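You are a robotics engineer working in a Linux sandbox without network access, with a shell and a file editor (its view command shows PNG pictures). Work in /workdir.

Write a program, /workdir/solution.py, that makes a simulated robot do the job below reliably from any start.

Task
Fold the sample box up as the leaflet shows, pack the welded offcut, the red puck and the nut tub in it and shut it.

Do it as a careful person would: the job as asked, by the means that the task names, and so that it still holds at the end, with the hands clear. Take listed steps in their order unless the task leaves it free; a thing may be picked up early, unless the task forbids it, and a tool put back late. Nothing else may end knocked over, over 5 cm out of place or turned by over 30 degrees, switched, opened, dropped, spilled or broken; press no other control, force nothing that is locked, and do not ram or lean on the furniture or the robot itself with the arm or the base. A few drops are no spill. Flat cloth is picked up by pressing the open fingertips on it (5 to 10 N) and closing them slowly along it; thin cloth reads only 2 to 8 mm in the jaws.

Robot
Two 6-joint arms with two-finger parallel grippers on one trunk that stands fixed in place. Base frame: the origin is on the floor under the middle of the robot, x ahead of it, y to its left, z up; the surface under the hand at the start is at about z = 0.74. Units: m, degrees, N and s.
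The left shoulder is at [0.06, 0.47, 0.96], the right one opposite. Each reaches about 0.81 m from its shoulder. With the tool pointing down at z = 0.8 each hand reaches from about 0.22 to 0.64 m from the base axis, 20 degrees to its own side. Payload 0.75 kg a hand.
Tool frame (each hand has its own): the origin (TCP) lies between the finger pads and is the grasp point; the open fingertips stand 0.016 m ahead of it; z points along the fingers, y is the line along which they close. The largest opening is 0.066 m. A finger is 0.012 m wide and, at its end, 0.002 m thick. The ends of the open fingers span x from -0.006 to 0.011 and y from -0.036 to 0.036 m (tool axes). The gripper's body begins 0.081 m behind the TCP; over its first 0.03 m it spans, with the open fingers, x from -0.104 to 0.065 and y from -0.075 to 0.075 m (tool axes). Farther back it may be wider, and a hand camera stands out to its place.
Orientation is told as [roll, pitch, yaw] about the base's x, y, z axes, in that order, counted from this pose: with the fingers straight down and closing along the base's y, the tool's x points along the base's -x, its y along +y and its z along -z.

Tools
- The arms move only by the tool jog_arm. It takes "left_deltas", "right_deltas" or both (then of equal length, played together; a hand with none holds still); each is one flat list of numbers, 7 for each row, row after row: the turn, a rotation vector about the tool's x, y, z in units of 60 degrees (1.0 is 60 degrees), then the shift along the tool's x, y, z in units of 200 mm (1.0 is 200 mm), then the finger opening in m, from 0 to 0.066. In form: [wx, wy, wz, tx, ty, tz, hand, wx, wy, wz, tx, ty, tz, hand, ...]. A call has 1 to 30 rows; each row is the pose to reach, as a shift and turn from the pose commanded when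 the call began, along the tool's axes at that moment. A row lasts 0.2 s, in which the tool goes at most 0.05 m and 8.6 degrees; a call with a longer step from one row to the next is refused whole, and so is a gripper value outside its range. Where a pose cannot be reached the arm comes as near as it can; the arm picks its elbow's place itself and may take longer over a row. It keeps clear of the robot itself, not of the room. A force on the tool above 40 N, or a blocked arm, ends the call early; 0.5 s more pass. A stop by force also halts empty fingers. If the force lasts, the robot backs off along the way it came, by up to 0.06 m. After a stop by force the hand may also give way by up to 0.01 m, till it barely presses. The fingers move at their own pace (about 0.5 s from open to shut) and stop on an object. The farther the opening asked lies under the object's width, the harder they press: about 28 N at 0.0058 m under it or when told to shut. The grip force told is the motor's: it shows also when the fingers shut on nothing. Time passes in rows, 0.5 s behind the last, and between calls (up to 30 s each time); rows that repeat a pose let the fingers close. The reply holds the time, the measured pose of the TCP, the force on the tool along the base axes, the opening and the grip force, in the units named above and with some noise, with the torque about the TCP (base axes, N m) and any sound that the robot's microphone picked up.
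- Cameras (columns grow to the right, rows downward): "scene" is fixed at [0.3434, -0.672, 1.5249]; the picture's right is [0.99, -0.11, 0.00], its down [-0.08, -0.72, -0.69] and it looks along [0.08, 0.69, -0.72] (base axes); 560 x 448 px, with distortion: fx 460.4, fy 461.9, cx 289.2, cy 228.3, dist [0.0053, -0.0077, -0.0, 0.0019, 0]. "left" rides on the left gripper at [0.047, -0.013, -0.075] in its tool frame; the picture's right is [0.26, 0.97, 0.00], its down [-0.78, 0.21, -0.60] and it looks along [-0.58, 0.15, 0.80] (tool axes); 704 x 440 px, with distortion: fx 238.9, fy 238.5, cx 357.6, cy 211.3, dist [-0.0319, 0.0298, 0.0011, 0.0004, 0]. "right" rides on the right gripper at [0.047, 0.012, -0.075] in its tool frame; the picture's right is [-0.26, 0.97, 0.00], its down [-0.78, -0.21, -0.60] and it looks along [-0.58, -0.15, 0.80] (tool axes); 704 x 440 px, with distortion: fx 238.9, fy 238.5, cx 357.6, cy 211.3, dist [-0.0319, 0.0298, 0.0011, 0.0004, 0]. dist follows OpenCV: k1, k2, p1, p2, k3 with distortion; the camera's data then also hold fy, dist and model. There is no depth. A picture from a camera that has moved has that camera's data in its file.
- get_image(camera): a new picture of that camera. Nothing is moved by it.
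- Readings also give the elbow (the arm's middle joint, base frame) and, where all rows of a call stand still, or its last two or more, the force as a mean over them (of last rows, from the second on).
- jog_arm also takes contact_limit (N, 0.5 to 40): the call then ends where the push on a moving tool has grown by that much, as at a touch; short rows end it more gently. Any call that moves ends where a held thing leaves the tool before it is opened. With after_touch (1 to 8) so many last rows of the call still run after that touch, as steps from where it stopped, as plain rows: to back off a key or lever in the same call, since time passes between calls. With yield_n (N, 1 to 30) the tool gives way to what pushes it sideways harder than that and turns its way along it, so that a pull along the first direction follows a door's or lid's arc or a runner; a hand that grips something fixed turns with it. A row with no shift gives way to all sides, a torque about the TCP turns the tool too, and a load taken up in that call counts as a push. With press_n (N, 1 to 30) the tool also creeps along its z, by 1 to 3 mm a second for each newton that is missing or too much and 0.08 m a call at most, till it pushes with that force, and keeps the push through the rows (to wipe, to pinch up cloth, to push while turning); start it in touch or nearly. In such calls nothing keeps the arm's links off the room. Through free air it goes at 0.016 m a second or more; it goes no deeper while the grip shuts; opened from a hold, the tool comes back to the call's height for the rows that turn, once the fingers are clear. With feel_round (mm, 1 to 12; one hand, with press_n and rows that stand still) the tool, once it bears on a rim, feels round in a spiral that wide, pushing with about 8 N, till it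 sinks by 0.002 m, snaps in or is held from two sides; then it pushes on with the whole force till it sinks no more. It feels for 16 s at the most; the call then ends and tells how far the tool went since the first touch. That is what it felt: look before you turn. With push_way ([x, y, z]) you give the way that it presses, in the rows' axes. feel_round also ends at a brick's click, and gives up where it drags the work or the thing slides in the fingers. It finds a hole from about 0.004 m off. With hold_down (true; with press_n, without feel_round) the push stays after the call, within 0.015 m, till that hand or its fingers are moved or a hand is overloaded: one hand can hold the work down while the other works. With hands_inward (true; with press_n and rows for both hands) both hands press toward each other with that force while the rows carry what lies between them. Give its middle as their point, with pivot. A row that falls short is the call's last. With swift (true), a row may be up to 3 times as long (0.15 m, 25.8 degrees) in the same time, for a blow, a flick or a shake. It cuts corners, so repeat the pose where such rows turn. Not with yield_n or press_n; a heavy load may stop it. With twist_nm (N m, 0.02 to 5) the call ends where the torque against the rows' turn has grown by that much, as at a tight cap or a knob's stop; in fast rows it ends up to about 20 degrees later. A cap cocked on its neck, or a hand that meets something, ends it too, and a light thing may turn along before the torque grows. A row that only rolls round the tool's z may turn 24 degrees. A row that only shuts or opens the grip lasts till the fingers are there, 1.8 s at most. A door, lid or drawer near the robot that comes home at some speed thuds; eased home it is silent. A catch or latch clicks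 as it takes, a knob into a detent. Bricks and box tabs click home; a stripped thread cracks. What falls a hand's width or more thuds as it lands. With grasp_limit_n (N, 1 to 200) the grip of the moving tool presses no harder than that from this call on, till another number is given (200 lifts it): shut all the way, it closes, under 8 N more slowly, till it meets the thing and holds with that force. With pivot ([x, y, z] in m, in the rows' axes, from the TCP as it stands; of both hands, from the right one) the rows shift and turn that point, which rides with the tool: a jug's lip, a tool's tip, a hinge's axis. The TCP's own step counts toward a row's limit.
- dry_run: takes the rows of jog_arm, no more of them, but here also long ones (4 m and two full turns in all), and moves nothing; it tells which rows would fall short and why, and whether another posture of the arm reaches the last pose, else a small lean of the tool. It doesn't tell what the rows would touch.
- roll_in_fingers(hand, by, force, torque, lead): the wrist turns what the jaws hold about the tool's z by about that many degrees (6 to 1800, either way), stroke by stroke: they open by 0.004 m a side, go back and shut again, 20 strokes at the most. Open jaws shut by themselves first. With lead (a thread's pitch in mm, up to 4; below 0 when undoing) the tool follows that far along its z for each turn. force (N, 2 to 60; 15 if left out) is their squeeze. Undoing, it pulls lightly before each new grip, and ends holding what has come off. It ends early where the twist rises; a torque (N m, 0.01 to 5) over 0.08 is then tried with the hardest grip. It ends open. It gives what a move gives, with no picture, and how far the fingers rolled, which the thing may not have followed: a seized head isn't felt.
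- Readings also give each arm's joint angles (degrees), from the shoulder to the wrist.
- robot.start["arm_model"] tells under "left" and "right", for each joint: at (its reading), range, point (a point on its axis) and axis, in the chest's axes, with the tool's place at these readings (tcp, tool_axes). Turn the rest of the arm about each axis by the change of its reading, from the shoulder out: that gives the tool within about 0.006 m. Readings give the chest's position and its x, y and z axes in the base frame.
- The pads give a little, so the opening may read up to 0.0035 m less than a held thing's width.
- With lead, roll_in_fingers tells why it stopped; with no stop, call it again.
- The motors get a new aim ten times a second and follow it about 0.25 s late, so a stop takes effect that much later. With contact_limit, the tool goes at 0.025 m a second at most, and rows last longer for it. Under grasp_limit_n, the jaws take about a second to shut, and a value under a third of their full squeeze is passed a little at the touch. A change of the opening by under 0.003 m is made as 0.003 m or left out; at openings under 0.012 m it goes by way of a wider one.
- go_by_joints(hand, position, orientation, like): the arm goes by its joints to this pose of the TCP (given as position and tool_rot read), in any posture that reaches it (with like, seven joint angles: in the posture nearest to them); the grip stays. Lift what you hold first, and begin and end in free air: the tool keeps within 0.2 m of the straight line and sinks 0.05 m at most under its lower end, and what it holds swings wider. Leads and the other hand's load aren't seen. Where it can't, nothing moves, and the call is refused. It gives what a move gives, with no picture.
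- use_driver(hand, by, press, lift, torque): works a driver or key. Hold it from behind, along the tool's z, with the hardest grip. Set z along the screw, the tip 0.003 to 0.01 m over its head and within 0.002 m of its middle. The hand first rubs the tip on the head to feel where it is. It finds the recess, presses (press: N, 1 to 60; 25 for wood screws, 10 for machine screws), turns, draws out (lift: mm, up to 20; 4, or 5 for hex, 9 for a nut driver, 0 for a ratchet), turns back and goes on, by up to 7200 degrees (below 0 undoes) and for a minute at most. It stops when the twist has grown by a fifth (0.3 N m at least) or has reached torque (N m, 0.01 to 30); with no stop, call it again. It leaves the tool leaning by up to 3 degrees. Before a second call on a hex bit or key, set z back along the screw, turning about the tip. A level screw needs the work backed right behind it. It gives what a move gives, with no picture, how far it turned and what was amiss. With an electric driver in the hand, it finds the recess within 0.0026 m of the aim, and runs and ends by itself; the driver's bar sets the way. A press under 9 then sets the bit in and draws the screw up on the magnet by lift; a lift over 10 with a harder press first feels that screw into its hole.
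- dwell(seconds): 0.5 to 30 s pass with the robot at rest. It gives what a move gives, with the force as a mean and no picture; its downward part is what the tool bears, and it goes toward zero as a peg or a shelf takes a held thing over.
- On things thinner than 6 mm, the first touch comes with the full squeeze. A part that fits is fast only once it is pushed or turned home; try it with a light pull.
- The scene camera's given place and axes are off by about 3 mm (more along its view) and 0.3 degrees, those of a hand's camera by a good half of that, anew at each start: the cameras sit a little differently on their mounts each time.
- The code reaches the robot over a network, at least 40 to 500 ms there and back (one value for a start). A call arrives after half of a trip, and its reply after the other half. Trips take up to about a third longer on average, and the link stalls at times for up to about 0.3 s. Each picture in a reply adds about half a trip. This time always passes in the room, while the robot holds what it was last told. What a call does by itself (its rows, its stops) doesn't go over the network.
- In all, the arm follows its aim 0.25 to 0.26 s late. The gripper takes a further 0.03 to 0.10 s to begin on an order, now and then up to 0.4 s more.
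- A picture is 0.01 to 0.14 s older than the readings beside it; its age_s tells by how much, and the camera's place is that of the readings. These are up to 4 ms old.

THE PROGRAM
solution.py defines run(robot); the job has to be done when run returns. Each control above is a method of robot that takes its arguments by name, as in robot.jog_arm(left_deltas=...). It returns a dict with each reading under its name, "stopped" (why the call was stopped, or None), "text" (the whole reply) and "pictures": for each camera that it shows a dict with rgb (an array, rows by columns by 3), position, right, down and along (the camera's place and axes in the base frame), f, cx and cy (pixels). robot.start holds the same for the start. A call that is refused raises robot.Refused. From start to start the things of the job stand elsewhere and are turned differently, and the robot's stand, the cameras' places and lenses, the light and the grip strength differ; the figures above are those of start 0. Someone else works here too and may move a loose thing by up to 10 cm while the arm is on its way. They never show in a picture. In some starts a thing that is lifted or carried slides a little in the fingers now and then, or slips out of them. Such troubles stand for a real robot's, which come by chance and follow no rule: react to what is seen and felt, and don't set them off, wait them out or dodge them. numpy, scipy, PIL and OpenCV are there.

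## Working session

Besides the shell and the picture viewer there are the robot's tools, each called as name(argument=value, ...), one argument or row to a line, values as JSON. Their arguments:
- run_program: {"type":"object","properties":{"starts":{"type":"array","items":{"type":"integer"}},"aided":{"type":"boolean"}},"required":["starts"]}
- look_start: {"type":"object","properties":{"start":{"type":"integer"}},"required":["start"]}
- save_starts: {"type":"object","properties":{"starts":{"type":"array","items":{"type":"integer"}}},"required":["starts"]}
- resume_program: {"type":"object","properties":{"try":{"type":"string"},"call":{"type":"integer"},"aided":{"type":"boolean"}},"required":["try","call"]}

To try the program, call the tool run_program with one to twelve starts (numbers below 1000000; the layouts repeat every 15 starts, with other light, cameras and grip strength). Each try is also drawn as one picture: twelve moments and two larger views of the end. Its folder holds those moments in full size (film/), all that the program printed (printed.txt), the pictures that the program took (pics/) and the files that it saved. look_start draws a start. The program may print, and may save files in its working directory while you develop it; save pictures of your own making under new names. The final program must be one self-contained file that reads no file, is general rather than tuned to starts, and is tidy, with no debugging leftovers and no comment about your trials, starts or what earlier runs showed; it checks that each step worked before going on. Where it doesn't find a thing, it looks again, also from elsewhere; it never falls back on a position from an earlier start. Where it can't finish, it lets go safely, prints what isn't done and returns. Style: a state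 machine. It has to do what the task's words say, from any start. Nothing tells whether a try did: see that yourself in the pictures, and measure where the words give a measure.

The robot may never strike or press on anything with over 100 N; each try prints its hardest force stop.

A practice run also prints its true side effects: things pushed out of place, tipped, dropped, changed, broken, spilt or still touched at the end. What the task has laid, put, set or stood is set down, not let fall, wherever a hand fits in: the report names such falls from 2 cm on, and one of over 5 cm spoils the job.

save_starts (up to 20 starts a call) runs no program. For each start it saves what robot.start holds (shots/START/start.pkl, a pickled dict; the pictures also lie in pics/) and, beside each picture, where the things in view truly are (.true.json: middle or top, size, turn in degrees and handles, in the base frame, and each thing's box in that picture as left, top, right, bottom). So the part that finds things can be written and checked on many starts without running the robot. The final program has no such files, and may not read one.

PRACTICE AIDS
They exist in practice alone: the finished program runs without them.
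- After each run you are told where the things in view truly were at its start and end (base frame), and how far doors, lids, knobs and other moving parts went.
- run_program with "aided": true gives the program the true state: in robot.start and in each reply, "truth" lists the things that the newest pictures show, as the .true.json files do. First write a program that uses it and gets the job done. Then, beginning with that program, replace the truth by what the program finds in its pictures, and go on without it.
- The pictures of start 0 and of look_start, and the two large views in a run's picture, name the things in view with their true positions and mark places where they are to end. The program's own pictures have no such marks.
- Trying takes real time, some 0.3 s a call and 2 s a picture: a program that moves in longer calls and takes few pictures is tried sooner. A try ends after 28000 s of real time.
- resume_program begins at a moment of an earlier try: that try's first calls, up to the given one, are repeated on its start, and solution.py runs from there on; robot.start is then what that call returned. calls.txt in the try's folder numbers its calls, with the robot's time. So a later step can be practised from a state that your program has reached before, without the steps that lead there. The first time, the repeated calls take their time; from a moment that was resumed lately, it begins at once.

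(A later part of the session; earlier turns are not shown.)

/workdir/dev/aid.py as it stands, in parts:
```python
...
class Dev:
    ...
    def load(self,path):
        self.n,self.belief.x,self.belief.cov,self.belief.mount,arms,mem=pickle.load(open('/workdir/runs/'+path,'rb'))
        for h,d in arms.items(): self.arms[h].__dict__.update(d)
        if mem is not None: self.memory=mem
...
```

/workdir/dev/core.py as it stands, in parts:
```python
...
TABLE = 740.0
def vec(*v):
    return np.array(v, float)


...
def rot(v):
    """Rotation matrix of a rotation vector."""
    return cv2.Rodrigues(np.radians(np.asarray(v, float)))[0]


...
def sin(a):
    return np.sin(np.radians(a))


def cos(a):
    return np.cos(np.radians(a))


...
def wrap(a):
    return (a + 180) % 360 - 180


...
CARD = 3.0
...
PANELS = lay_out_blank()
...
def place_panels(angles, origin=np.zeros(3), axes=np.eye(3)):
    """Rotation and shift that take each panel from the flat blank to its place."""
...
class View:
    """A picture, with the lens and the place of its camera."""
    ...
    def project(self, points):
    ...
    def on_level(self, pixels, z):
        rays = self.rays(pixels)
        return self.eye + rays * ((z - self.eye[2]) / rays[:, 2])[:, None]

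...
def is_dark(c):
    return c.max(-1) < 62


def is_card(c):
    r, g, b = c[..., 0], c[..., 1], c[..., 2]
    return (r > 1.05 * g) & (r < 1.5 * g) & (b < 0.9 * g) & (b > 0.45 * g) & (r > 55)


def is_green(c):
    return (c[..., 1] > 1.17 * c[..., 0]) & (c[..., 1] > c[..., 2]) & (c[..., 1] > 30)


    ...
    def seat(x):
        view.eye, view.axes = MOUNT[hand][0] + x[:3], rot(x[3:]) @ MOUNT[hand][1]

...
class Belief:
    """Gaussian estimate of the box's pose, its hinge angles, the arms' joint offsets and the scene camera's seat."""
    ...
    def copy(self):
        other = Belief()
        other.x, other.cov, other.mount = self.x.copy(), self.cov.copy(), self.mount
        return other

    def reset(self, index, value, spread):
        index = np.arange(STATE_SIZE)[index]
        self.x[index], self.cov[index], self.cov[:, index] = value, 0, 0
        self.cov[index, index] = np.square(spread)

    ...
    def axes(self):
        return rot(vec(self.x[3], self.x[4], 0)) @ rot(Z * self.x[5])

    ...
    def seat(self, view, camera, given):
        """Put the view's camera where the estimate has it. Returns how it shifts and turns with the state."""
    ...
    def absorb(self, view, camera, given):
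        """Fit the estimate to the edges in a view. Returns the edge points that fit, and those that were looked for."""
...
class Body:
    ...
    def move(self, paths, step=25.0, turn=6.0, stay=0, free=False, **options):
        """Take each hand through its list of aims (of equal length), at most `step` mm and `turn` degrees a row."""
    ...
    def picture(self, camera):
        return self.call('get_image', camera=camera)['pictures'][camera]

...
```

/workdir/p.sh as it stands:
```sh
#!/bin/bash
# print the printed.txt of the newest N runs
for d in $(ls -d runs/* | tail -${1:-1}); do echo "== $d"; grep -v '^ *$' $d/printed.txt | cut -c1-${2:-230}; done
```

run_program(
  starts=[15,16,19,21,22,26],
  aided=true,
)

```text
start 15: the program ran to its end; ended at 26 s after 21 calls; force stops 0; side effects: none; picture: runs/062_start15/film.png
truly, at the start (base frame, m): sample box middle [0.497, 0.088, 0.741], turned 167.0 degrees; welded offcut middle [0.389, -0.325, 0.751], turned -49.0 degrees; sample box inside top [0.497, 0.086, 0.743], turned 167.0 degrees; red puck middle [0.405, -0.226, 0.75], turned 108.0 degrees; nut tub middle [0.389, 0.312, 0.753], turned -104.0 degrees; sample box right side middle [0.397, 0.11, 0.741], turned to 0.0 degrees (shut 90.0, open 0.0); sample box right back ear middle [0.381, 0.035, 0.741], turned to 0.0 degrees (shut 90.0, open 0.0); sample box right front ear middle [0.415, 0.186, 0.741], turned to -0.0 degrees (shut 90.0, open 0.0); sample box right lid wing middle [0.374, -0.041, 0.741], turned to 0.0 degrees (shut 90.0, open 0.0); sample box back wall middle [0.481, 0.012, 0.741], turned to -0.0 degrees (shut 90.0, open 0.0); sample box front wall middle [0.514, 0.164, 0.741], turned to -0.0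 degrees (shut 90.0, open 0.0); sample box wall top middle [0.519, 0.185, 0.741], turned to -0.0 degrees (shut 90.0, open 0.0); sample box inner wall middle [0.524, 0.206, 0.741], turned to 0.0 degrees (shut 90.0, open 0.0); sample box lid middle [0.465, -0.059, 0.741], turned to -0.0 degrees (shut 90.0, open 0.0); sample box lid flap middle [0.45, -0.125, 0.741], turned to 0.0 degrees (shut 90.0, open 0.0); sample box left side middle [0.598, 0.065, 0.741], turned to 0.0 degrees (shut 90.0, open 0.0)
truly, at the end (base frame, m): sample box middle [0.497, 0.088, 0.741], turned 167.0 degrees; welded offcut middle [0.389, -0.325, 0.751], turned -49.0 degrees; sample box inside top [0.497, 0.086, 0.743], turned 167.0 degrees; red puck middle [0.405, -0.226, 0.75], turned 108.0 degrees; nut tub middle [0.389, 0.312, 0.753], turned -104.0 degrees; sample box right front ear middle [0.415, 0.186, 0.741], turned to -0.0 degrees (shut 90.0, open 0.0); sample box inner wall middle [0.524, 0.206, 0.741], turned to 0.0 degrees (shut 90.0, open 0.0); sample box wall top middle [0.519, 0.185, 0.741], turned to -0.0 degrees (shut 90.0, open 0.0); sample box front wall middle [0.514, 0.164, 0.741], turned to -0.0 degrees (shut 90.0, open 0.0); sample box right side middle [0.397, 0.11, 0.741], turned to 0.0 degrees (shut 90.0, open 0.0); sample box right back ear middle [0.381, 0.035, 0.741], turned to 0.0 degrees (shut 90.0, open 0.0); sample box left front ear middle [0.614, 0.142, 0.741], turned to 0.0 degrees (shut 90.0, open 0.0); sample box back wall middle [0.481, 0.012, 0.741], turned to -0.0 degrees (shut 90.0, open 0.0); sample box left side middle [0.598, 0.065, 0.741], turned to 0.0 degrees (shut 90.0, open 0.0); sample box lid flap middle [0.45, -0.125, 0.741], turned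 to 0.0 degrees (shut 90.0, open 0.0); sample box right lid wing middle [0.374, -0.041, 0.741], turned to 0.0 degrees (shut 90.0, open 0.0)
truly, parts that move: sample box right side turns from 90 (shut) to 0 (open) degrees: 0 at the start, 0 to 0 on the way, 0 at the end; sample box right back ear turns from 90 (shut) to 0 (open) degrees: 0 at the start, 0 to 0 on the way, 0 at the end; sample box right front ear turns from 90 (shut) to 0 (open) degrees: -0 at the start, -0 to -0 on the way, -0 at the end; sample box right lid wing turns from 90 (shut) to 0 (open) degrees: 0 at the start, 0 to 0 on the way, 0 at the end; sample box back wall turns from 90 (shut) to 0 (open) degrees: -0 at the start, -0 to -0 on the way, -0 at the end; sample box front wall turns from 90 (shut) to 0 (open) degrees: -0 at the start, -0 to -0 on the way, -0 at the end; sample box wall top turns from 90 (shut) to 0 (open) degrees: -0 at the start, -0 to -0 on the way, -0 at the end; sample box inner wall turns from 90 (shut) to 0 (open) degrees: 0 at the start, 0 to 0 on the way, 0 at the end

start 16: the program ran to its end; ended at 14 s after 13 calls; force stops 0; side effects: none; picture: runs/062_start16/film.png
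truly, at the start (base frame, m): sample box middle [0.441, 0.147, 0.741], turned 34.0 degrees; welded offcut middle [0.423, -0.087, 0.751], turned -68.0 degrees; sample box inside top [0.44, 0.148, 0.743], turned 34.0 degrees; red puck middle [0.566, -0.064, 0.75], turned 170.0 degrees; nut tub middle [0.31, 0.002, 0.753], turned -92.0 degrees; sample box back wall middle [0.398, 0.212, 0.741], turned to -0.0 degrees (shut 90.0, open 0.0); sample box lid middle [0.358, 0.272, 0.741], turned to -0.0 degrees (shut 90.0, open 0.0); sample box left back ear middle [0.314, 0.154, 0.741], turned to 0.0 degrees (shut 90.0, open 0.0); sample box left lid wing middle [0.279, 0.222, 0.741], turned to 0.0 degrees (shut 90.0, open 0.0); sample box left side middle [0.356, 0.09, 0.741], turned to 0.0 degrees (shut 90.0, open 0.0); sample box lid flap middle [0.32, 0.328, 0.741], turned to 0.0 degrees (shut 90.0, open 0.0); sample box right back ear middle [0.483, 0.268, 0.741], turned to 0.0 degrees (shut 90.0, open 0.0); sample box right lid wing middle [0.433, 0.326, 0.741], turned to 0.0 degrees (shut 90.0, open 0.0); sample box right side middle [0.527, 0.204, 0.741], turned to 0.0 degrees (shut 90.0, open 0.0); sample box front wall middle [0.485, 0.082, 0.741], turned to -0.0 degrees (shut 90.0, open 0.0); sample box left front ear middle [0.4, 0.025, 0.741], turned to 0.0 degrees (shut 90.0, open 0.0)
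truly, at the end (base frame, m): sample box middle [0.441, 0.147, 0.741], turned 34.0 degrees; welded offcut middle [0.423, -0.087, 0.751], turned -68.0 degrees; sample box inside top [0.44, 0.148, 0.743], turned 34.0 degrees; red puck middle [0.566, -0.064, 0.75], turned 170.0 degrees; nut tub middle [0.31, 0.002, 0.753], turned -92.0 degrees; sample box left front ear middle [0.4, 0.025, 0.741], turned to 0.0 degrees (shut 90.0, open 0.0); sample box inner wall middle [0.509, 0.046, 0.741], turned to 0.0 degrees (shut 90.0, open 0.0); sample box wall top middle [0.497, 0.064, 0.741], turned to -0.0 degrees (shut 90.0, open 0.0); sample box front wall middle [0.485, 0.082, 0.741], turned to -0.0 degrees (shut 90.0, open 0.0); sample box left side middle [0.356, 0.09, 0.741], turned to 0.0 degrees (shut 90.0, open 0.0); sample box lid flap middle [0.32, 0.328, 0.741], turned to 0.0 degrees (shut 90.0, open 0.0); sample box lid middle [0.358, 0.272, 0.741], turned to -0.0 degrees (shut 90.0, open 0.0); sample box right lid wing middle [0.433, 0.326, 0.741], turned to 0.0 degrees (shut 90.0, open 0.0); sample box left lid wing middle [0.279, 0.222, 0.741], turned to 0.0 degrees (shut 90.0, open 0.0); sample box left back ear middle [0.314, 0.154, 0.741], turned to 0.0 degrees (shut 90.0, open 0.0); sample box back wall middle [0.398, 0.212, 0.741], turned to -0.0 degrees (shut 90.0, open 0.0)
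truly, parts that move: sample box back wall turns from 90 (shut) to 0 (open) degrees: -0 at the start, -0 to -0 on the way, -0 at the end; sample box lid turns from 90 (shut) to 0 (open) degrees: -0 at the start, -0 to -0 on the way, -0 at the end; sample box left back ear turns from 90 (shut) to 0 (open) degrees: 0 at the start, 0 to 0 on the way, 0 at the end; sample box left lid wing turns from 90 (shut) to 0 (open) degrees: 0 at the start, 0 to 0 on the way, 0 at the end; sample box left side turns from 90 (shut) to 0 (open) degrees: 0 at the start, 0 to 0 on the way, 0 at the end; sample box lid flap turns from 90 (shut) to 0 (open) degrees: 0 at the start, 0 to 0 on the way, 0 at the end; sample box right back ear turns from 90 (shut) to 0 (open) degrees: 0 at the start, 0 to 0 on the way, 0 at the end; sample box right lid wing turns from 90 (shut) to 0 (open) degrees: 0 at the start, 0 to 0 on the way, 0 at the end

start 19: the program ran to its end; ended at 29 s after 21 calls; force stops 0; side effects: none; picture: runs/062_start19/film.png
truly, at the start (base frame, m): sample box middle [0.493, 0.041, 0.741], turned 152.0 degrees; welded offcut middle [0.383, -0.331, 0.751], turned -176.0 degrees; sample box inside top [0.492, 0.039, 0.743], turned 152.0 degrees; red puck middle [0.606, -0.334, 0.75], turned 151.0 degrees; nut tub middle [0.398, 0.272, 0.753], turned -37.0 degrees; sample box lid flap middle [0.389, -0.152, 0.741], turned to 0.0 degrees (shut 90.0, open 0.0); sample box left lid wing middle [0.502, -0.138, 0.741], turned to 0.0 degrees (shut 90.0, open 0.0); sample box lid middle [0.421, -0.092, 0.741], turned to -0.0 degrees (shut 90.0, open 0.0); sample box right back ear middle [0.366, 0.021, 0.741], turned to 0.0 degrees (shut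 90.0, open 0.0); sample box left back ear middle [0.546, -0.076, 0.741], turned to 0.0 degrees (shut 90.0, open 0.0); sample box right side middle [0.402, 0.089, 0.741], turned to 0.0 degrees (shut 90.0, open 0.0); sample box right lid wing middle [0.339, -0.05, 0.741], turned to 0.0 degrees (shut 90.0, open 0.0); sample box back wall middle [0.456, -0.028, 0.741], turned to -0.0 degrees (shut 90.0, open 0.0); sample box right front ear middle [0.44, 0.158, 0.741], turned to 0.0 degrees (shut 90.0, open 0.0); sample box left side middle [0.583, -0.008, 0.741], turned to 0.0 degrees (shut 90.0, open 0.0); sample box front wall middle [0.53, 0.109, 0.741], turned to -0.0 degrees (shut 90.0, open 0.0)
truly, at the end (base frame, m): sample box middle [0.493, 0.041, 0.741], turned 152.0 degrees; welded offcut middle [0.383, -0.331, 0.751], turned -176.0 degrees; sample box inside top [0.492, 0.039, 0.743], turned 152.0 degrees; red puck middle [0.606, -0.334, 0.75], turned 151.0 degrees; nut tub middle [0.398, 0.272, 0.753], turned -37.0 degrees; sample box right front ear middle [0.44, 0.158, 0.741], turned to 0.0 degrees (shut 90.0, open 0.0); sample box right side middle [0.402, 0.089, 0.741], turned to 0.0 degrees (shut 90.0, open 0.0); sample box inner wall middle [0.55, 0.147, 0.741], turned to 0.0 degrees (shut 90.0, open 0.0); sample box wall top middle [0.54, 0.128, 0.741], turned to -0.0 degrees (shut 90.0, open 0.0); sample box front wall middle [0.53, 0.109, 0.741], turned to -0.0 degrees (shut 90.0, open 0.0); sample box right back ear middle [0.366, 0.021, 0.741], turned to 0.0 degrees (shut 90.0, open 0.0); sample box back wall middle [0.456, -0.028, 0.741], turned to -0.0 degrees (shut 90.0, open 0.0); sample box lid flap middle [0.389, -0.152, 0.741], turned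 to 0.0 degrees (shut 90.0, open 0.0); sample box left front ear middle [0.62, 0.061, 0.741], turned to 0.0 degrees (shut 90.0, open 0.0); sample box right lid wing middle [0.339, -0.05, 0.741], turned to 0.0 degrees (shut 90.0, open 0.0); sample box left side middle [0.583, -0.008, 0.741], turned to 0.0 degrees (shut 90.0, open 0.0)
truly, parts that move: sample box lid flap turns from 90 (shut) to 0 (open) degrees: 0 at the start, 0 to 0 on the way, 0 at the end; sample box left lid wing turns from 90 (shut) to 0 (open) degrees: 0 at the start, 0 to 0 on the way, 0 at the end; sample box lid turns from 90 (shut) to 0 (open) degrees: -0 at the start, -0 to -0 on the way, -0 at the end; sample box right back ear turns from 90 (shut) to 0 (open) degrees: 0 at the start, 0 to 0 on the way, 0 at the end; sample box left back ear turns from 90 (shut) to 0 (open) degrees: 0 at the start, 0 to 0 on the way, 0 at the end; sample box right side turns from 90 (shut) to 0 (open) degrees: 0 at the start, 0 to 0 on the way, 0 at the end; sample box right lid wing turns from 90 (shut) to 0 (open) degrees: 0 at the start, 0 to 0 on the way, 0 at the end; sample box back wall turns from 90 (shut) to 0 (open) degrees: -0 at the start, -0 to -0 on the way, -0 at the end

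start 21: the program ran to its end; ended at 31 s after 21 calls; force stops 0; side effects: none; picture: runs/062_start21/film.png
truly, at the start (base frame, m): sample box middle [0.429, -0.058, 0.741], turned 32.0 degrees; welded offcut middle [0.474, -0.252, 0.751], turned -65.0 degrees; sample box inside top [0.428, -0.057, 0.743], turned 32.0 degrees; red puck middle [0.51, -0.323, 0.75], turned 6.0 degrees; nut tub middle [0.406, 0.322, 0.753], turned -2.0 degrees; sample box left front ear middle [0.384, -0.179, 0.741], turned to 0.0 degrees (shut 90.0, open 0.0); sample box left side middle [0.342, -0.113, 0.741], turned to 0.0 degrees (shut 90.0, open 0.0); sample box front wall middle [0.471, -0.124, 0.741], turned to -0.0 degrees (shut 90.0, open 0.0); sample box wall top middle [0.482, -0.143, 0.741], turned to -0.0 degrees (shut 90.0, open 0.0); sample box inner wall middle [0.494, -0.161, 0.741], turned to 0.0 degrees (shut 90.0, open 0.0); sample box left lid wing middle [0.27, 0.022, 0.741], turned to 0.0 degrees (shut 90.0, open 0.0); sample box lid flap middle [0.314, 0.127, 0.741], turned to 0.0 degrees (shut 90.0, open 0.0); sample box lid middle [0.35, 0.069, 0.741], turned to -0.0 degrees (shut 90.0, open 0.0); sample box left back ear middle [0.302, -0.047, 0.741], turned to 0.0 degrees (shut 90.0, open 0.0); sample box back wall middle [0.388, 0.008, 0.741], turned to -0.0 degrees (shut 90.0, open 0.0); sample box right lid wing middle [0.427, 0.12, 0.741], turned to 0.0 degrees (shut 90.0, open 0.0)
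truly, at the end (base frame, m): sample box middle [0.429, -0.058, 0.741], turned 32.0 degrees; welded offcut middle [0.474, -0.252, 0.751], turned -65.0 degrees; sample box inside top [0.428, -0.057, 0.743], turned 32.0 degrees; red puck middle [0.51, -0.323, 0.75], turned 6.0 degrees; nut tub middle [0.406, 0.322, 0.753], turned -2.0 degrees; sample box right lid wing middle [0.427, 0.12, 0.741], turned to 0.0 degrees (shut 90.0, open 0.0); sample box lid flap middle [0.314, 0.127, 0.741], turned to 0.0 degrees (shut 90.0, open 0.0); sample box lid middle [0.35, 0.069, 0.741], turned to -0.0 degrees (shut 90.0, open 0.0); sample box right back ear middle [0.475, 0.061, 0.741], turned to 0.0 degrees (shut 90.0, open 0.0); sample box left front ear middle [0.384, -0.179, 0.741], turned to 0.0 degrees (shut 90.0, open 0.0); sample box back wall middle [0.388, 0.008, 0.741], turned to -0.0 degrees (shut 90.0, open 0.0); sample box left side middle [0.342, -0.113, 0.741], turned to 0.0 degrees (shut 90.0, open 0.0); sample box left lid wing middle [0.27, 0.022, 0.741], turned to 0.0 degrees (shut 90.0, open 0.0); sample box inner wall middle [0.494, -0.161, 0.741], turned to 0.0 degrees (shut 90.0, open 0.0); sample box wall top middle [0.482, -0.143, 0.741], turned to -0.0 degrees (shut 90.0, open 0.0); sample box front wall middle [0.471, -0.124, 0.741], turned to -0.0 degrees (shut 90.0, open 0.0)
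truly, parts that move: sample box left front ear turns from 90 (shut) to 0 (open) degrees: 0 at the start, 0 to 0 on the way, 0 at the end; sample box left side turns from 90 (shut) to 0 (open) degrees: 0 at the start, 0 to 0 on the way, 0 at the end; sample box front wall turns from 90 (shut) to 0 (open) degrees: -0 at the start, -0 to -0 on the way, -0 at the end; sample box wall top turns from 90 (shut) to 0 (open) degrees: -0 at the start, -0 to -0 on the way, -0 at the end; sample box inner wall turns from 90 (shut) to 0 (open) degrees: 0 at the start, 0 to 0 on the way, 0 at the end; sample box left lid wing turns from 90 (shut) to 0 (open) degrees: 0 at the start, 0 to 0 on the way, 0 at the end; sample box lid flap turns from 90 (shut) to 0 (open) degrees: 0 at the start, 0 to 0 on the way, 0 at the end; sample box lid turns from 90 (shut) to 0 (open) degrees: -0 at the start, -0 to -0 on the way, -0 at the end

start 22: the program ran to its end; ended at 35 s after 22 calls; force stops 0; side effects: none; picture: runs/062_start22/film.png
truly, at the start (base frame, m): sample box middle [0.46, 0.015, 0.741], turned -164.0 degrees; welded offcut middle [0.392, -0.385, 0.751], turned 136.0 degrees; sample box inside top [0.461, 0.014, 0.743], turned -164.0 degrees; red puck middle [0.39, -0.243, 0.75], turned 54.0 degrees; nut tub middle [0.341, 0.311, 0.753], turned 24.0 degrees; sample box right front ear middle [0.34, 0.063, 0.741], turned to 0.0 degrees (shut 90.0, open 0.0); sample box right lid wing middle [0.412, -0.157, 0.741], turned to 0.0 degrees (shut 90.0, open 0.0); sample box inner wall middle [0.427, 0.132, 0.741], turned to 0.0 degrees (shut 90.0, open 0.0); sample box wall top middle [0.433, 0.111, 0.741], turned to -0.0 degrees (shut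 90.0, open 0.0); sample box front wall middle [0.439, 0.09, 0.741], turned to -0.0 degrees (shut 90.0, open 0.0); sample box right side middle [0.361, -0.013, 0.741], turned to 0.0 degrees (shut 90.0, open 0.0); sample box lid flap middle [0.52, -0.195, 0.741], turned to 0.0 degrees (shut 90.0, open 0.0); sample box lid middle [0.501, -0.129, 0.741], turned to -0.0 degrees (shut 90.0, open 0.0); sample box right back ear middle [0.383, -0.087, 0.741], turned to 0.0 degrees (shut 90.0, open 0.0); sample box back wall middle [0.481, -0.06, 0.741], turned to -0.0 degrees (shut 90.0, open 0.0); sample box left front ear middle [0.537, 0.119, 0.741], turned to 0.0 degrees (shut 90.0, open 0.0)
truly, at the end (base frame, m): sample box middle [0.46, 0.015, 0.741], turned -164.0 degrees; welded offcut middle [0.392, -0.385, 0.751], turned 136.0 degrees; sample box inside top [0.461, 0.014, 0.743], turned -164.0 degrees; red puck middle [0.39, -0.243, 0.75], turned 54.0 degrees; nut tub middle [0.341, 0.311, 0.753], turned 24.0 degrees; sample box inner wall middle [0.427, 0.132, 0.741], turned to 0.0 degrees (shut 90.0, open 0.0); sample box wall top middle [0.433, 0.111, 0.741], turned to -0.0 degrees (shut 90.0, open 0.0); sample box front wall middle [0.439, 0.09, 0.741], turned to -0.0 degrees (shut 90.0, open 0.0); sample box right front ear middle [0.34, 0.063, 0.741], turned to 0.0 degrees (shut 90.0, open 0.0); sample box left front ear middle [0.537, 0.119, 0.741], turned to 0.0 degrees (shut 90.0, open 0.0); sample box right lid wing middle [0.412, -0.157, 0.741], turned to 0.0 degrees (shut 90.0, open 0.0); sample box right side middle [0.361, -0.013, 0.741], turned to 0.0 degrees (shut 90.0, open 0.0); sample box lid flap middle [0.52, -0.195, 0.741], turned to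 0.0 degrees (shut 90.0, open 0.0); sample box left side middle [0.559, 0.043, 0.741], turned to 0.0 degrees (shut 90.0, open 0.0); sample box right back ear middle [0.383, -0.087, 0.741], turned to 0.0 degrees (shut 90.0, open 0.0); sample box lid middle [0.501, -0.129, 0.741], turned to -0.0 degrees (shut 90.0, open 0.0)
truly, parts that move: sample box right front ear turns from 90 (shut) to 0 (open) degrees: 0 at the start, 0 to 0 on the way, 0 at the end; sample box right lid wing turns from 90 (shut) to 0 (open) degrees: 0 at the start, 0 to 0 on the way, 0 at the end; sample box inner wall turns from 90 (shut) to 0 (open) degrees: 0 at the start, 0 to 0 on the way, 0 at the end; sample box wall top turns from 90 (shut) to 0 (open) degrees: -0 at the start, -0 to -0 on the way, -0 at the end; sample box front wall turns from 90 (shut) to 0 (open) degrees: -0 at the start, -0 to -0 on the way, -0 at the end; sample box right side turns from 90 (shut) to 0 (open) degrees: 0 at the start, 0 to 0 on the way, 0 at the end; sample box lid flap turns from 90 (shut) to 0 (open) degrees: 0 at the start, 0 to 0 on the way, 0 at the end; sample box lid turns from 90 (shut) to 0 (open) degrees: -0 at the start, -0 to -0 on the way, -0 at the end

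start 26: the program ran to its end; ended at 37 s after 21 calls; force stops 0; side effects: none; picture: runs/062_start26/film.png
truly, at the start (base frame, m): sample box middle [0.406, -0.003, 0.741], turned -168.0 degrees; welded offcut middle [0.278, -0.22, 0.751], turned 113.0 degrees; sample box inside top [0.407, -0.005, 0.743], turned -168.0 degrees; red puck middle [0.441, -0.344, 0.75], turned -112.0 degrees; nut tub middle [0.282, 0.275, 0.753], turned 23.0 degrees; sample box front wall middle [0.391, 0.073, 0.741], turned to -0.0 degrees (shut 90.0, open 0.0); sample box wall top middle [0.386, 0.095, 0.741], turned to -0.0 degrees (shut 90.0, open 0.0); sample box right front ear middle [0.29, 0.053, 0.741], turned to -0.0 degrees (shut 90.0, open 0.0); sample box inner wall middle [0.382, 0.116, 0.741], turned to 0.0 degrees (shut 90.0, open 0.0); sample box right side middle [0.306, -0.024, 0.741], turned to 0.0 degrees (shut 90.0, open 0.0); sample box right lid wing middle [0.347, -0.171, 0.741], turned to 0.0 degrees (shut 90.0, open 0.0); sample box lid flap middle [0.451, -0.217, 0.741], turned to 0.0 degrees (shut 90.0, open 0.0); sample box lid middle [0.437, -0.15, 0.741], turned to -0.0 degrees (shut 90.0, open 0.0); sample box right back ear middle [0.322, -0.099, 0.741], turned to 0.0 degrees (shut 90.0, open 0.0); sample box left front ear middle [0.491, 0.095, 0.741], turned to 0.0 degrees (shut 90.0, open 0.0); sample box back wall middle [0.422, -0.079, 0.741], turned to -0.0 degrees (shut 90.0, open 0.0)
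truly, at the end (base frame, m): sample box middle [0.406, -0.003, 0.741], turned -168.0 degrees; welded offcut middle [0.278, -0.22, 0.751], turned 113.0 degrees; sample box inside top [0.407, -0.005, 0.743], turned -168.0 degrees; red puck middle [0.441, -0.344, 0.75], turned -112.0 degrees; nut tub middle [0.282, 0.275, 0.753], turned 23.0 degrees; sample box inner wall middle [0.382, 0.116, 0.741], turned to 0.0 degrees (shut 90.0, open 0.0); sample box wall top middle [0.386, 0.095, 0.741], turned to -0.0 degrees (shut 90.0, open 0.0); sample box right front ear middle [0.29, 0.053, 0.741], turned to -0.0 degrees (shut 90.0, open 0.0); sample box front wall middle [0.391, 0.073, 0.741], turned to -0.0 degrees (shut 90.0, open 0.0); sample box left front ear middle [0.491, 0.095, 0.741], turned to 0.0 degrees (shut 90.0, open 0.0); sample box right lid wing middle [0.347, -0.171, 0.741], turned to 0.0 degrees (shut 90.0, open 0.0); sample box lid flap middle [0.451, -0.217, 0.741], turned to 0.0 degrees (shut 90.0, open 0.0); sample box right side middle [0.306, -0.024, 0.741], turned to 0.0 degrees (shut 90.0, open 0.0); sample box lid middle [0.437, -0.15, 0.741], turned to -0.0 degrees (shut 90.0, open 0.0); sample box right back ear middle [0.322, -0.099, 0.741], turned to 0.0 degrees (shut 90.0, open 0.0); sample box left side middle [0.507, 0.018, 0.741], turned to 0.0 degrees (shut 90.0, open 0.0)
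truly, parts that move: sample box front wall turns from 90 (shut) to 0 (open) degrees: -0 at the start, -0 to -0 on the way, -0 at the end; sample box wall top turns from 90 (shut) to 0 (open) degrees: -0 at the start, -0 to -0 on the way, -0 at the end; sample box right front ear turns from 90 (shut) to 0 (open) degrees: -0 at the start, -0 to -0 on the way, -0 at the end; sample box inner wall turns from 90 (shut) to 0 (open) degrees: 0 at the start, 0 to 0 on the way, 0 at the end; sample box right side turns from 90 (shut) to 0 (open) degrees: 0 at the start, 0 to 0 on the way, 0 at the end; sample box right lid wing turns from 90 (shut) to 0 (open) degrees: 0 at the start, 0 to 0 on the way, 0 at the end; sample box lid flap turns from 90 (shut) to 0 (open) degrees: 0 at the start, 0 to 0 on the way, 0 at the end; sample box lid turns from 90 (shut) to 0 (open) degrees: -0 at the start, -0 to -0 on the way, -0 at the end
```

```bash
cd /workdir; ./p.sh 6
```

```text
== runs/062_start15
== runs/062_start16
ine 29, in job
    b.travel({h:a.but(Z*70)},TABLE+120); shot(h,name+' 70')
    ~~~~~~~~^^^^^^^^^^^^^^^^^^^^^^^^^^^
  File "/workdir/dev/steps.py", line 164, in travel
    self.move(paths, step=32, turn=7, stay=1, free=True, grasp_limit_n=200)
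    ~~~~~~~~~^^^^^^^^^^^^^^^^^^^^^^^^^^^^^^^^^^^^^^^^^^^^^^^^^^^^^^^^^^^^^^
  File "/workdir/dev/core.py", line 623, in move
    reply = self.call('jog_arm', **deltas, **options)
  File "/workdir/dev/aid.py", line 19, in call
    r=super().call(control,**kw); self.n=getattr(self,'n',0)+1; self.last=r
  File "/workdir/dev/core.py", line 589, in call
    reply = getattr(self.robot, control)(**arguments)
           ~~~~~~~~~~~~^^
Refused: row 1 steps farther than a row can; nothing moved
== runs/062_start19
== runs/062_start21
== runs/062_start22
== runs/062_start26
```

```bash
cd /workdir; python3 - <<'E'
import pickle,cv2,numpy as np,sys
sys.path.insert(0,'dev')
rows=[]
for k in (15,19,21,26):
    D=pickle.load(open(f'runs/062_start{k}/data.pkl','rb'))
    rows.append(np.hstack([d['pic']['rgb'][20:300,240:480] for d in D['data'] if d['tag'][-2:] in('70','28')]))
cv2.imwrite('v/m.png',np.vstack(rows)[...,::-1])
E
```

```text
(no output)
```

View /workdir/v/m.png

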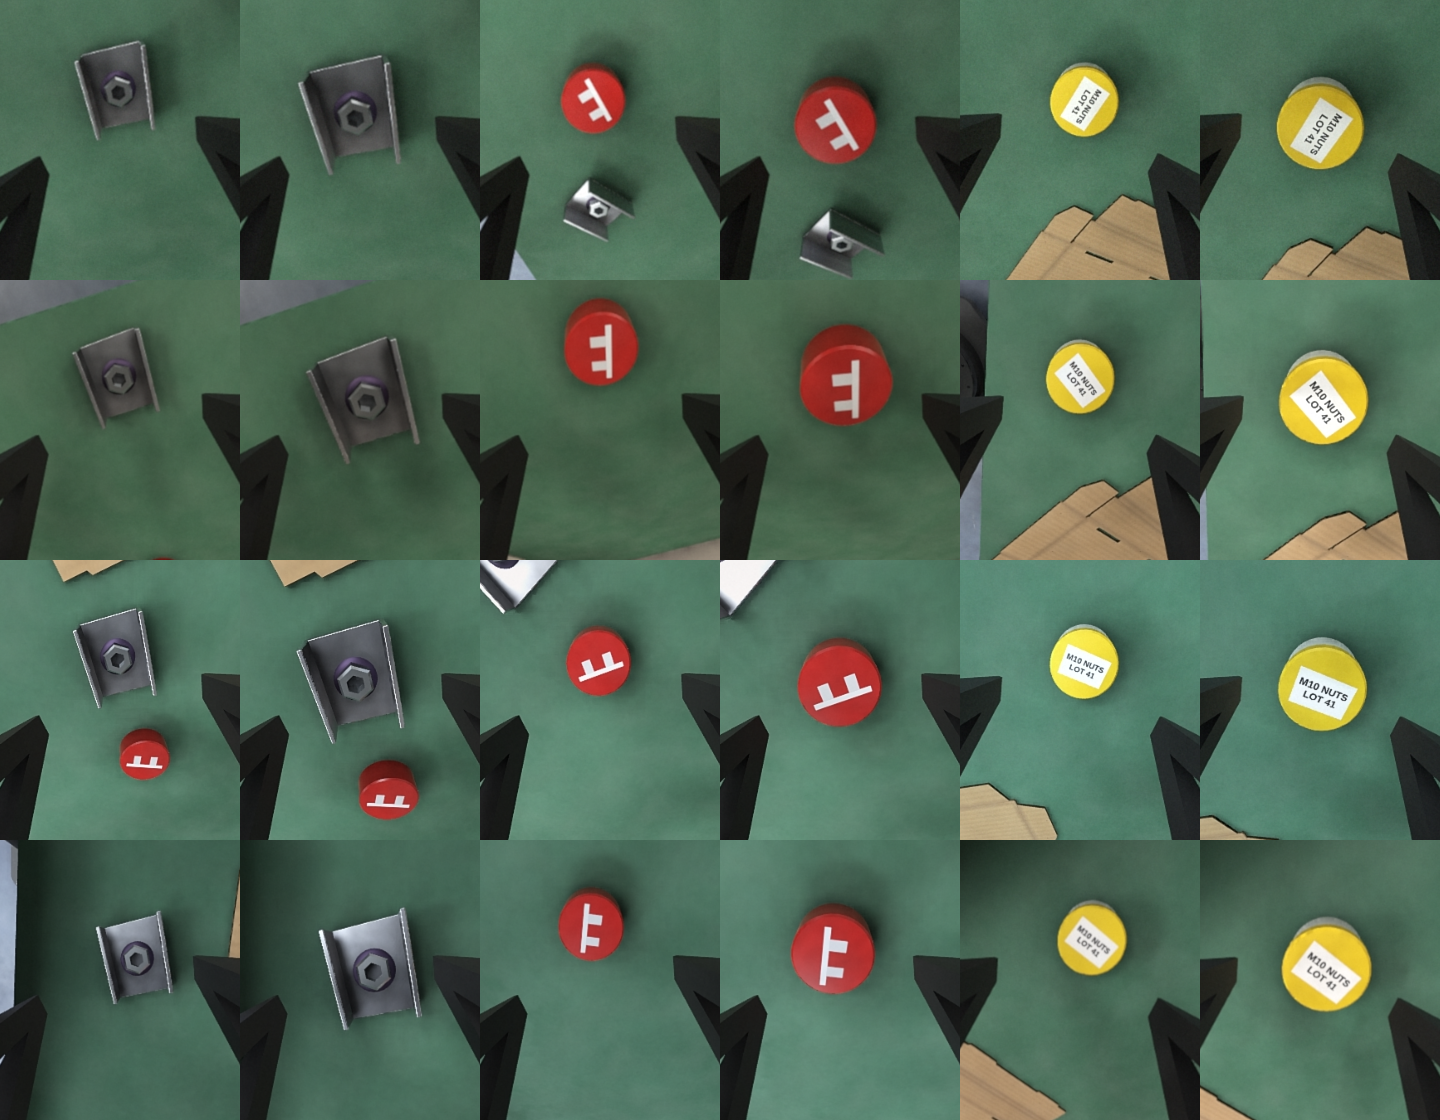

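```bash
cd /workdir
cat > dev/sight.py <<'E'
from core import *
import itertools

# ---------------------------------------------------------------- finding things by their outlines


def is_red(c):
    return (c[..., 0] > 1.9 * c[..., 1]) & (c[..., 0] > 1.7 * c[..., 2]) & (c[..., 0] > 45)


def is_yellow(c):
    return (c[..., 2] < 0.45 * c[..., 1]) & (c[..., 0] > 0.9 * c[..., 1]) & (c[..., 0] < 1.5 * c[..., 1]) & (c[..., 1] > 70)


def is_colourless(c):
    return ~(is_green(c) | is_card(c) | is_red(c) | is_yellow(c))


def morph(mask, operation, size):
    return cv2.morphologyEx(mask.astype(np.uint8), operation, cv2.getStructuringElement(cv2.MORPH_ELLIPSE, (size, size))) > 0


def blobs(mask):
    """The connected parts of a mask, the largest first: their areas, middles and labels, and the picture of the labels."""
    count, labels, stats, middles = cv2.connectedComponentsWithStats(mask.astype(np.uint8))
    order = 1 + np.argsort(-stats[1:, cv2.CC_STAT_AREA])
    return stats[order, cv2.CC_STAT_AREA], middles[order], order, labels


def robot_pixels(view):
    """The large dark parts of a picture."""
    areas, _, numbers, labels = blobs(morph(is_dark(view.rgb) & is_colourless(view.rgb), cv2.MORPH_CLOSE, 5))
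    return morph(np.isin(labels, numbers[areas > 2500]), cv2.MORPH_DILATE, 5)


def evidence(view, colour):
    """For each pixel: 1 where it has a colour, -1 where it has another, and 0 where the robot hides what is there."""
    smooth = cv2.blur(view.rgb, (3, 3))
    against = ~is_colourless(smooth) if colour in (is_red, is_yellow) else True
    return np.where(robot_pixels(view), 0, np.where(colour(smooth), 1, -1 * against)).astype(np.float32)


def silhouette(view, solids):
    mask = np.zeros(view.rgb.shape[:2], np.uint8)
    for points in solids:
        cv2.fillConvexPoly(mask, cv2.convexHull((16 * view.project(points)).clip(-1e5, 1e5).astype(np.int32)), 1, shift=4)
    return mask


def total(values, mask):
    return cv2.mean(values, mask)[0] * cv2.countNonZero(mask)


def climb(score, x, steps, halvings):
    """Pattern search for the x with the highest score."""
    x = np.array(x, float)
    top = score(x)
    for halving in range(halvings):
        moves = [move for move in np.r_[np.diag(steps), -np.diag(steps)] / 2 ** halving if move.any()]
        for _ in range(12):
            scores = [score(x + move) for move in moves]
            if max(scores) <= top:
                break
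            x, top = x + moves[np.argmax(scores)], max(scores)
    return x, top


def posed(points, pose):
    return points @ rot(Z * pose[3]).T + pose[:3]


def match(view, values, solids, starts, steps, halvings):
    """The pose (x, y, z, heading) at which some solids cover the evidence best, and how sure that is, up to 1."""
    def outline(pose):
        return silhouette(view, [posed(points, pose) for points in solids])

    def score(pose):
        return total(values, outline(pose))
    pose, _ = max((climb(score, start, steps, 1) for start in starts), key=lambda found: found[1])
    pose, top = climb(score, pose, np.array(steps) / 2, halvings)
    mask = outline(pose)
    area = cv2.countNonZero(mask) + 1
    rim = morph(mask, cv2.MORPH_DILATE, 2 * int(2 + np.sqrt(area) / 12) + 1) & ~morph(mask, cv2.MORPH_DILATE, 3)
    return pose, top / area - (1 + values[rim].sum() / (rim.sum() + 1)) / 2


def seek_box(view, angles, headings):
    """Look for the box all over a view."""
    values = evidence(view, is_card)
    solids = [np.c_[PANELS[name].outline, np.full(len(PANELS[name].outline), CARD)] @ R.T + t for name, (R, t) in place_panels(angles).items()]
    middle = np.concatenate(solids).mean(0)
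    areas, middles = blobs(morph(values > 0, cv2.MORPH_OPEN, 3))[:2]
    spots = [spot for spot in view.on_level(middles[:4], TABLE + middle[2]) if in_work_area(spot)] if len(areas) else []
    if not spots:
        return None, -1
    return match(view, values, solids, [(*(spots[0] - rot(Z * heading) @ middle)[:2], TABLE, heading) for heading in headings], (16, 16, 0, 10), 3)


def in_work_area(point):
    return 170 < point[0] < 740 and abs(point[1]) < 560


def disc(radius, *levels):
    return np.array([(radius * cos(a), radius * sin(a), z) for a in range(0, 360, 15) for z in levels])


def block(*spans):
    return np.array(list(itertools.product(*spans)), float)


class Item:
    """A thing to pack. Its pose is the place of its foot and the heading of its length; the fingers take it by its width."""

    def __init__(self, name, colour, solids, slot):
        self.name, self.colour, self.solids, self.slot = name, colour, solids, vec(*slot, CARD)
        self.length, self.width, self.height = np.concatenate(solids).max(0) * [2, 2, 1]
        self.round = len(solids) == 1
        self.pose = None

    def fit(self, view, values, pose, lifted=False):
        turns = (0,) if self.round or lifted else range(0, 180, 30)
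        return match(view, values, self.solids, [pose + vec(0, 0, 0, turn) for turn in turns], (4, 4, 4 * lifted, 0 if self.round else 10), 3)

    def seek(self, view):
        """Look for the item all over a view."""
        values = evidence(view, self.colour)
        found = [(None, -1)]
        for area, middle in zip(*blobs(morph(morph(values > 0, cv2.MORPH_OPEN, 3), cv2.MORPH_CLOSE, 5))[:2]):
            pose = vec(*view.on_level([middle], TABLE + 0.7 * self.height)[0, :2], TABLE, 0)
            if area > 40 and in_work_area(pose) and 0.3 < area / (silhouette(view, [posed(s, pose) for s in self.solids]).sum() + 1) < 2.5:
                found.append(self.fit(view, values, pose))
        return max(found, key=lambda result: result[1])

    def spheres(self):
        return np.array([(*posed(vec(x, y, self.height - 12), self.pose), 14) for x in (-1, 1) * vec(self.length / 2 - 12) for y in (-9, 9)])


def things_to_pack():
    channel = [block((-25, 25), (-20, 20), (0, 3))] + [block((-25, 25), (17 * s, 20 * s), (0, 22)) for s in (1, -1)]
    return [Item('welded offcut', is_colourless, channel, (-45, -3)),
            Item('red puck', is_red, [disc(20, 0, 20)], (6, 19)),
            Item('nut tub', is_yellow, [disc(21, 21, 26)], (49, -3))]


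class Table:
    """The outline of the table's top, and what else stands on it, from some views."""

    def __init__(self, views):
        cells = np.stack(np.meshgrid(np.arange(150, 900, 5.0), np.arange(-750, 750, 5.0), TABLE, indexing='ij'), -1)[:, :, 0]
        green, white = np.zeros((2, *cells.shape[:2]), bool)
        for view in views:
            pixels = view.project(cells)
            colours = view.colours(pixels) * ((cells - view.eye) @ view.axes[:, 2] > 50)[..., None]
            green |= morph(is_green(colours), cv2.MORPH_OPEN, 3)
            white |= is_colourless(colours) & (colours.min(-1) > 110)
        areas, _, numbers, labels = blobs(green)
        self.outline = cv2.convexHull(cells[np.isin(labels, numbers[areas > 300])][:, :2].astype(np.float32))
        areas, _, numbers, labels = blobs(morph(morph(white & ~green, cv2.MORPH_CLOSE, 7), cv2.MORPH_OPEN, 7))
        taken = np.isin(labels, numbers[areas > 400])
        feet = [cell for cell in cells[::4, ::4][taken[::4, ::4]] if self.margin(cell) > 25 and cell[0] < 780]
        self.feet = np.array(feet).reshape(-1, 3)
        self.obstacles = np.array([(*foot[:2], z, 16) for foot in feet for z in TABLE + np.arange(15, 160, 28)]).reshape(-1, 4)

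    def margin(self, point):
        """How far within the table's edge a point lies."""
        return cv2.pointPolygonTest(self.outline, (float(point[0]), float(point[1])), True)
E
cat > dev/ts.py <<'E'
from sight import *
import pickle,time,sys,glob
np.set_printoptions(precision=1,suppress=True,linewidth=200)
P=np.load('true_start_pose.npy'); ims=[]
for f in sorted(glob.glob('../runs/062*/data.pkl')):
    D=pickle.load(open(f,'rb')); k=int(f.split('start')[1].split('/')[0]); B=Belief(); B.mount=D['mount']; t=time.time()
    V=[]
    for d in D['data']:
        v=View(d['pic']); v.camera=d['cam']; v.tag=d['tag']; v.given=(v.eye,v.axes) if d['cam']=='scene' else d['q']; B.seat(v,v.camera,v.given); V.append(v)
    S=V[:5]; res=[seek_box(v,{},range(0,360,30)) for v in S]
    print(k,[(None if p is None else (np.r_[p[:2]-P[k%15][:2],wrap(p[3]-P[k%15][2])].round()).tolist(),round(q,2)) for p,q in res],round(time.time()-t,1))
    i=np.argmax([q for p,q in res]); B.reset([0,1,5],res[i][0][[0,1,3]],[25,25,6])
    print('  fit',[(lambda a,b:f'{len(a)}/{len(b)}')(*B.absorb(v,v.camera,v.given)) for v in [S[i]]+S[::-1]],B.x[[0,1,5]]-P[k%15])
    for v in V: B.seat(v,v.camera,v.given)
    t=time.time()
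    for it in things_to_pack():
        T=D['truth'][it.name]; c=np.r_[1000*np.array(T['centre'][:2]),T['yaw']]; o=[]
        for v in S+[v for v in V if v.tag.startswith(it.name)]:
            p,q=it.seek(v)
            o.append('-' if p is None else f"{q:.2f}({p[0]-c[0]:.0f},{p[1]-c[1]:.0f}"+('' if it.round else f",{(p[3]-c[2]+90)%180-90:.0f}")+')')
        print('  ',it.name[:6],*o)
    T=Table(S); print('   t',round(time.time()-t,1),'edge',[round(400-T.margin((400,y))) for y in (-200,0,200)],len(T.feet))
    g=np.stack(np.meshgrid(np.arange(900,150,-2.5),np.arange(750,-750,-2.5),TABLE,indexing='ij'),-1)[:,:,0]
    im=np.max([v.colours(v.project(g)) for v in S[2:4]],0).astype(np.uint8)[...,::-1].copy()
    px=lambda p:(int((750-p[1])/2.5),int((900-p[0])/2.5))
    cv2.polylines(im,[np.array([px(p) for p in T.outline[:,0]])],True,(0,0,255))
    for p in T.feet: cv2.circle(im,px(p),2,(255,0,0),-1)
    ims.append(im)
ims.append(ims[0]*0); cv2.imwrite('../v/m.png',np.vstack([np.hstack(ims[i:i+2]) for i in (0,2,4)]))
E
cd dev; python3 ts.py
```

```text
15 [([2.0, -6.0, -2.0], np.float64(0.32)), ([-10.0, 14.0, -1.0], np.float64(0.16)), ([-1.0, 2.0, -4.0], np.float64(0.94)), ([-39.0, -75.0, 174.0], np.float64(0.9)), ([1.0, 3.0, 0.0], np.float64(0.83))] 2.7
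  fit ['165/167', '232/275', '138/140', '165/167', '181/277', '191/281'] [ 1.8 -0.9 -0.2]
   welded 0.10(153,34,59) 0.77(1,1,4) - 0.91(0,1,-1) 0.40(4,1,-1) 0.91(1,-0,0) 0.87(0,-1,0)
   red pu 0.62(1,2) 0.51(1,-0) - 0.58(1,0) - 0.67(1,-1) 0.69(1,-1)
   nut tu 0.16(2,-1) - 0.32(3,-0) - - 0.51(2,-0) 0.48(1,-1)
   t 1.3 edge [285, 285, 285] 46
19 [([-54.0, -74.0, -177.0], np.float64(0.31)), ([4.0, 24.0, 2.0], np.float64(0.18)), ([-18.0, 10.0, -2.0], np.float64(0.89)), ([6.0, 20.0, 3.0], np.float64(0.92)), ([7.0, -5.0, -0.0], np.float64(0.96))] 2.8
  fit ['287/320', '286/320', '147/148', '149/151', '184/279', '201/279'] [ 7.6 -0.7 -0.3]
   welded 0.21(177,30,-9) 0.69(5,0,-0) 0.36(297,304,60) 0.72(7,-5,1) 0.82(4,-2,1) 0.91(2,-2,-0) 0.40(-71,-97,-4)
   red pu - 0.43(3,-0) 0.62(7,-4) 0.46(8,-1) 0.40(10,-2) 0.69(1,-4) 0.68(0,-3)
   nut tu - - 0.32(9,-0) - - 0.48(7,0) 0.48(7,1)
   t 1.2 edge [340, 340, 340] 45
21 [([-13.0, -6.0, -5.0], np.float64(0.44)), ([5.0, -18.0, -1.0], np.float64(0.59)), ([-18.0, 16.0, -5.0], np.float64(0.83)), ([-3.0, -7.0, 0.0], np.float64(0.93)), ([2.0, 3.0, 0.0], np.float64(0.3))] 2.8
  fit ['113/113', '170/272', '113/113', '109/110', '222/280', '173/281'] [ 4.  -1.8 -0. ]
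   welded 0.43(6,-2,2) 0.57(5,-2,5) 0.10(254,158,59) 0.67(5,-1,4) 0.30(3,-1,-15) 0.93(3,-0,0) 0.93(4,-1,1)
   red pu - 0.45(6,-1) - 0.55(5,-4) 0.33(4,2) 0.72(4,-1) 0.72(4,-0)
   nut tu - - 0.33(3,-4) - - 0.50(2,1) 0.49(2,1)
   t 1.5 edge [290, 290, 290] 47
22 [([-7.0, 15.0, 0.0], np.float64(0.25)), ([15.0, -8.0, 3.0], np.float64(0.29)), ([10.0, 13.0, 25.0], np.float64(0.45)), ([15.0, -3.0, 2.0], np.float64(0.92)), ([-5.0, -5.0, -1.0], np.float64(0.89))] 2.5
  fit ['173/176', '271/276', '173/176', '139/146', '197/279', '185/280'] [  4.5  -0.1 360.1]
   welded 0.02(192,40,49) - 0.19(320,108,8) 0.72(4,-0,0) 0.96(-71,-128,29) 0.93(3,-0,0) 0.90(3,0,0)
   red pu 0.64(4,1) 0.51(3,1) - 0.63(5,-0) 0.47(1,-1) 0.70(4,2) 0.70(4,2)
   nut tu -0.02(5,0) - - - - 0.38(7,0) 0.37(7,0)
   t 2.0 edge [290, 290, 290] 102
26 [([18.0, 34.0, 2.0], np.float64(0.32)), ([-21.0, 58.0, 1.0], np.float64(0.51)), ([15.0, 23.0, 1.0], np.float64(0.89)), ([-21.0, 31.0, 1.0], np.float64(0.97)), ([-0.0, 1.0, -0.0], np.float64(0.7))] 2.6
  fit ['111/113', '229/277', '112/114', '125/126', '217/283', '193/283'] [ -3.5  -6.4 359.7]
   welded 0.67(-6,-5,-4) 0.88(-5,-4,1) - - 0.28(-6,-3,7) 0.92(-6,-3,1) 0.93(-6,-3,1)
   red pu 0.47(-3,-9) 0.46(-7,-5) - 0.58(-4,-8) 0.21(-7,-9) 0.68(-6,-6) 0.67(-6,-6)
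   nut tu - - - - - 0.41(1,-3) 0.39(0,-4)
   t 1.1 edge [182, 184, 185] 159
```

View /workdir/v/m.png

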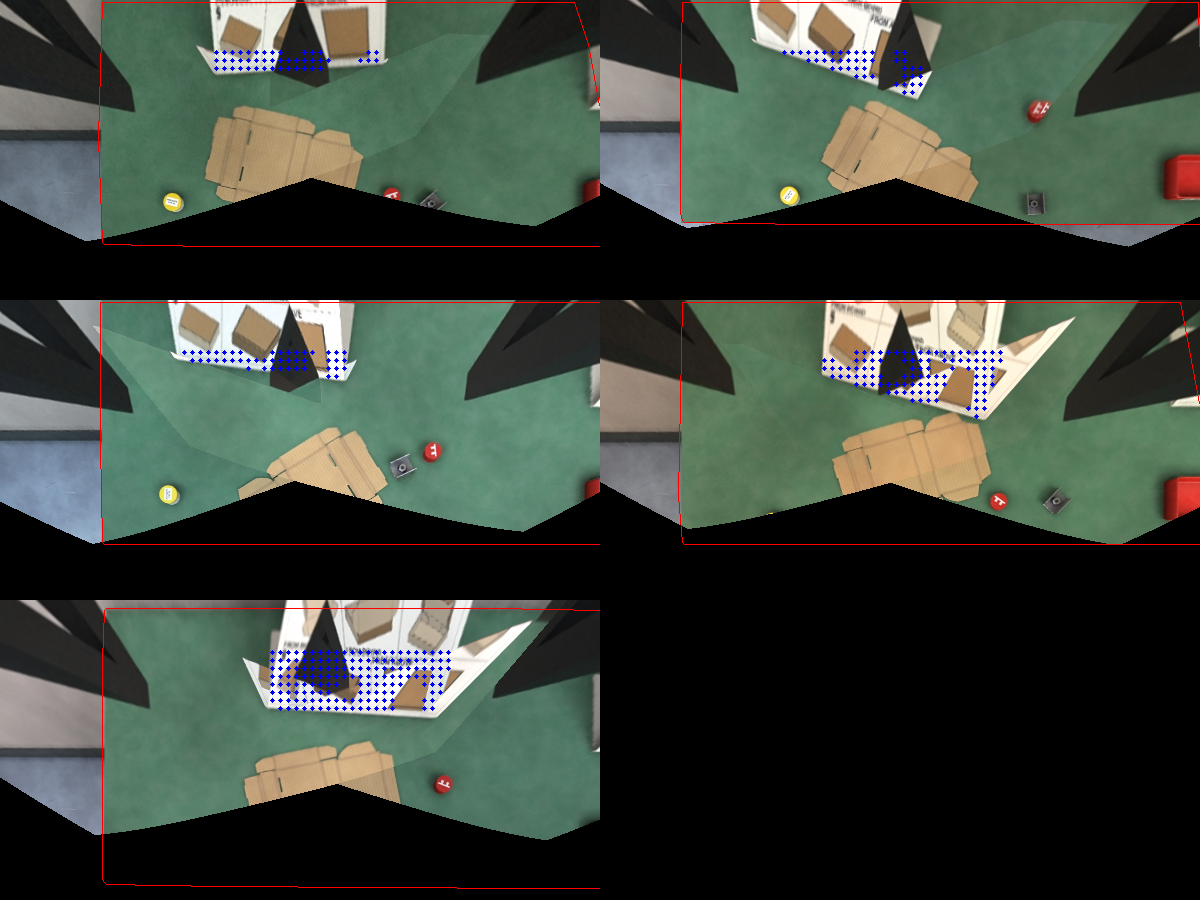

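```bash
cd /workdir; python3 - <<'E'
import pickle,cv2,numpy as np,sys
rows=[]
for k in (22,26):
    D=pickle.load(open(f'runs/062_start{k}/data.pkl','rb'))['data']
    rows.append(np.hstack([D[0]['pic']['rgb'],D[4]['pic']['rgb'][:440]]))
cv2.imwrite('v/m.png',np.vstack(rows)[...,::-1])
E
```

```text
(no output)
```

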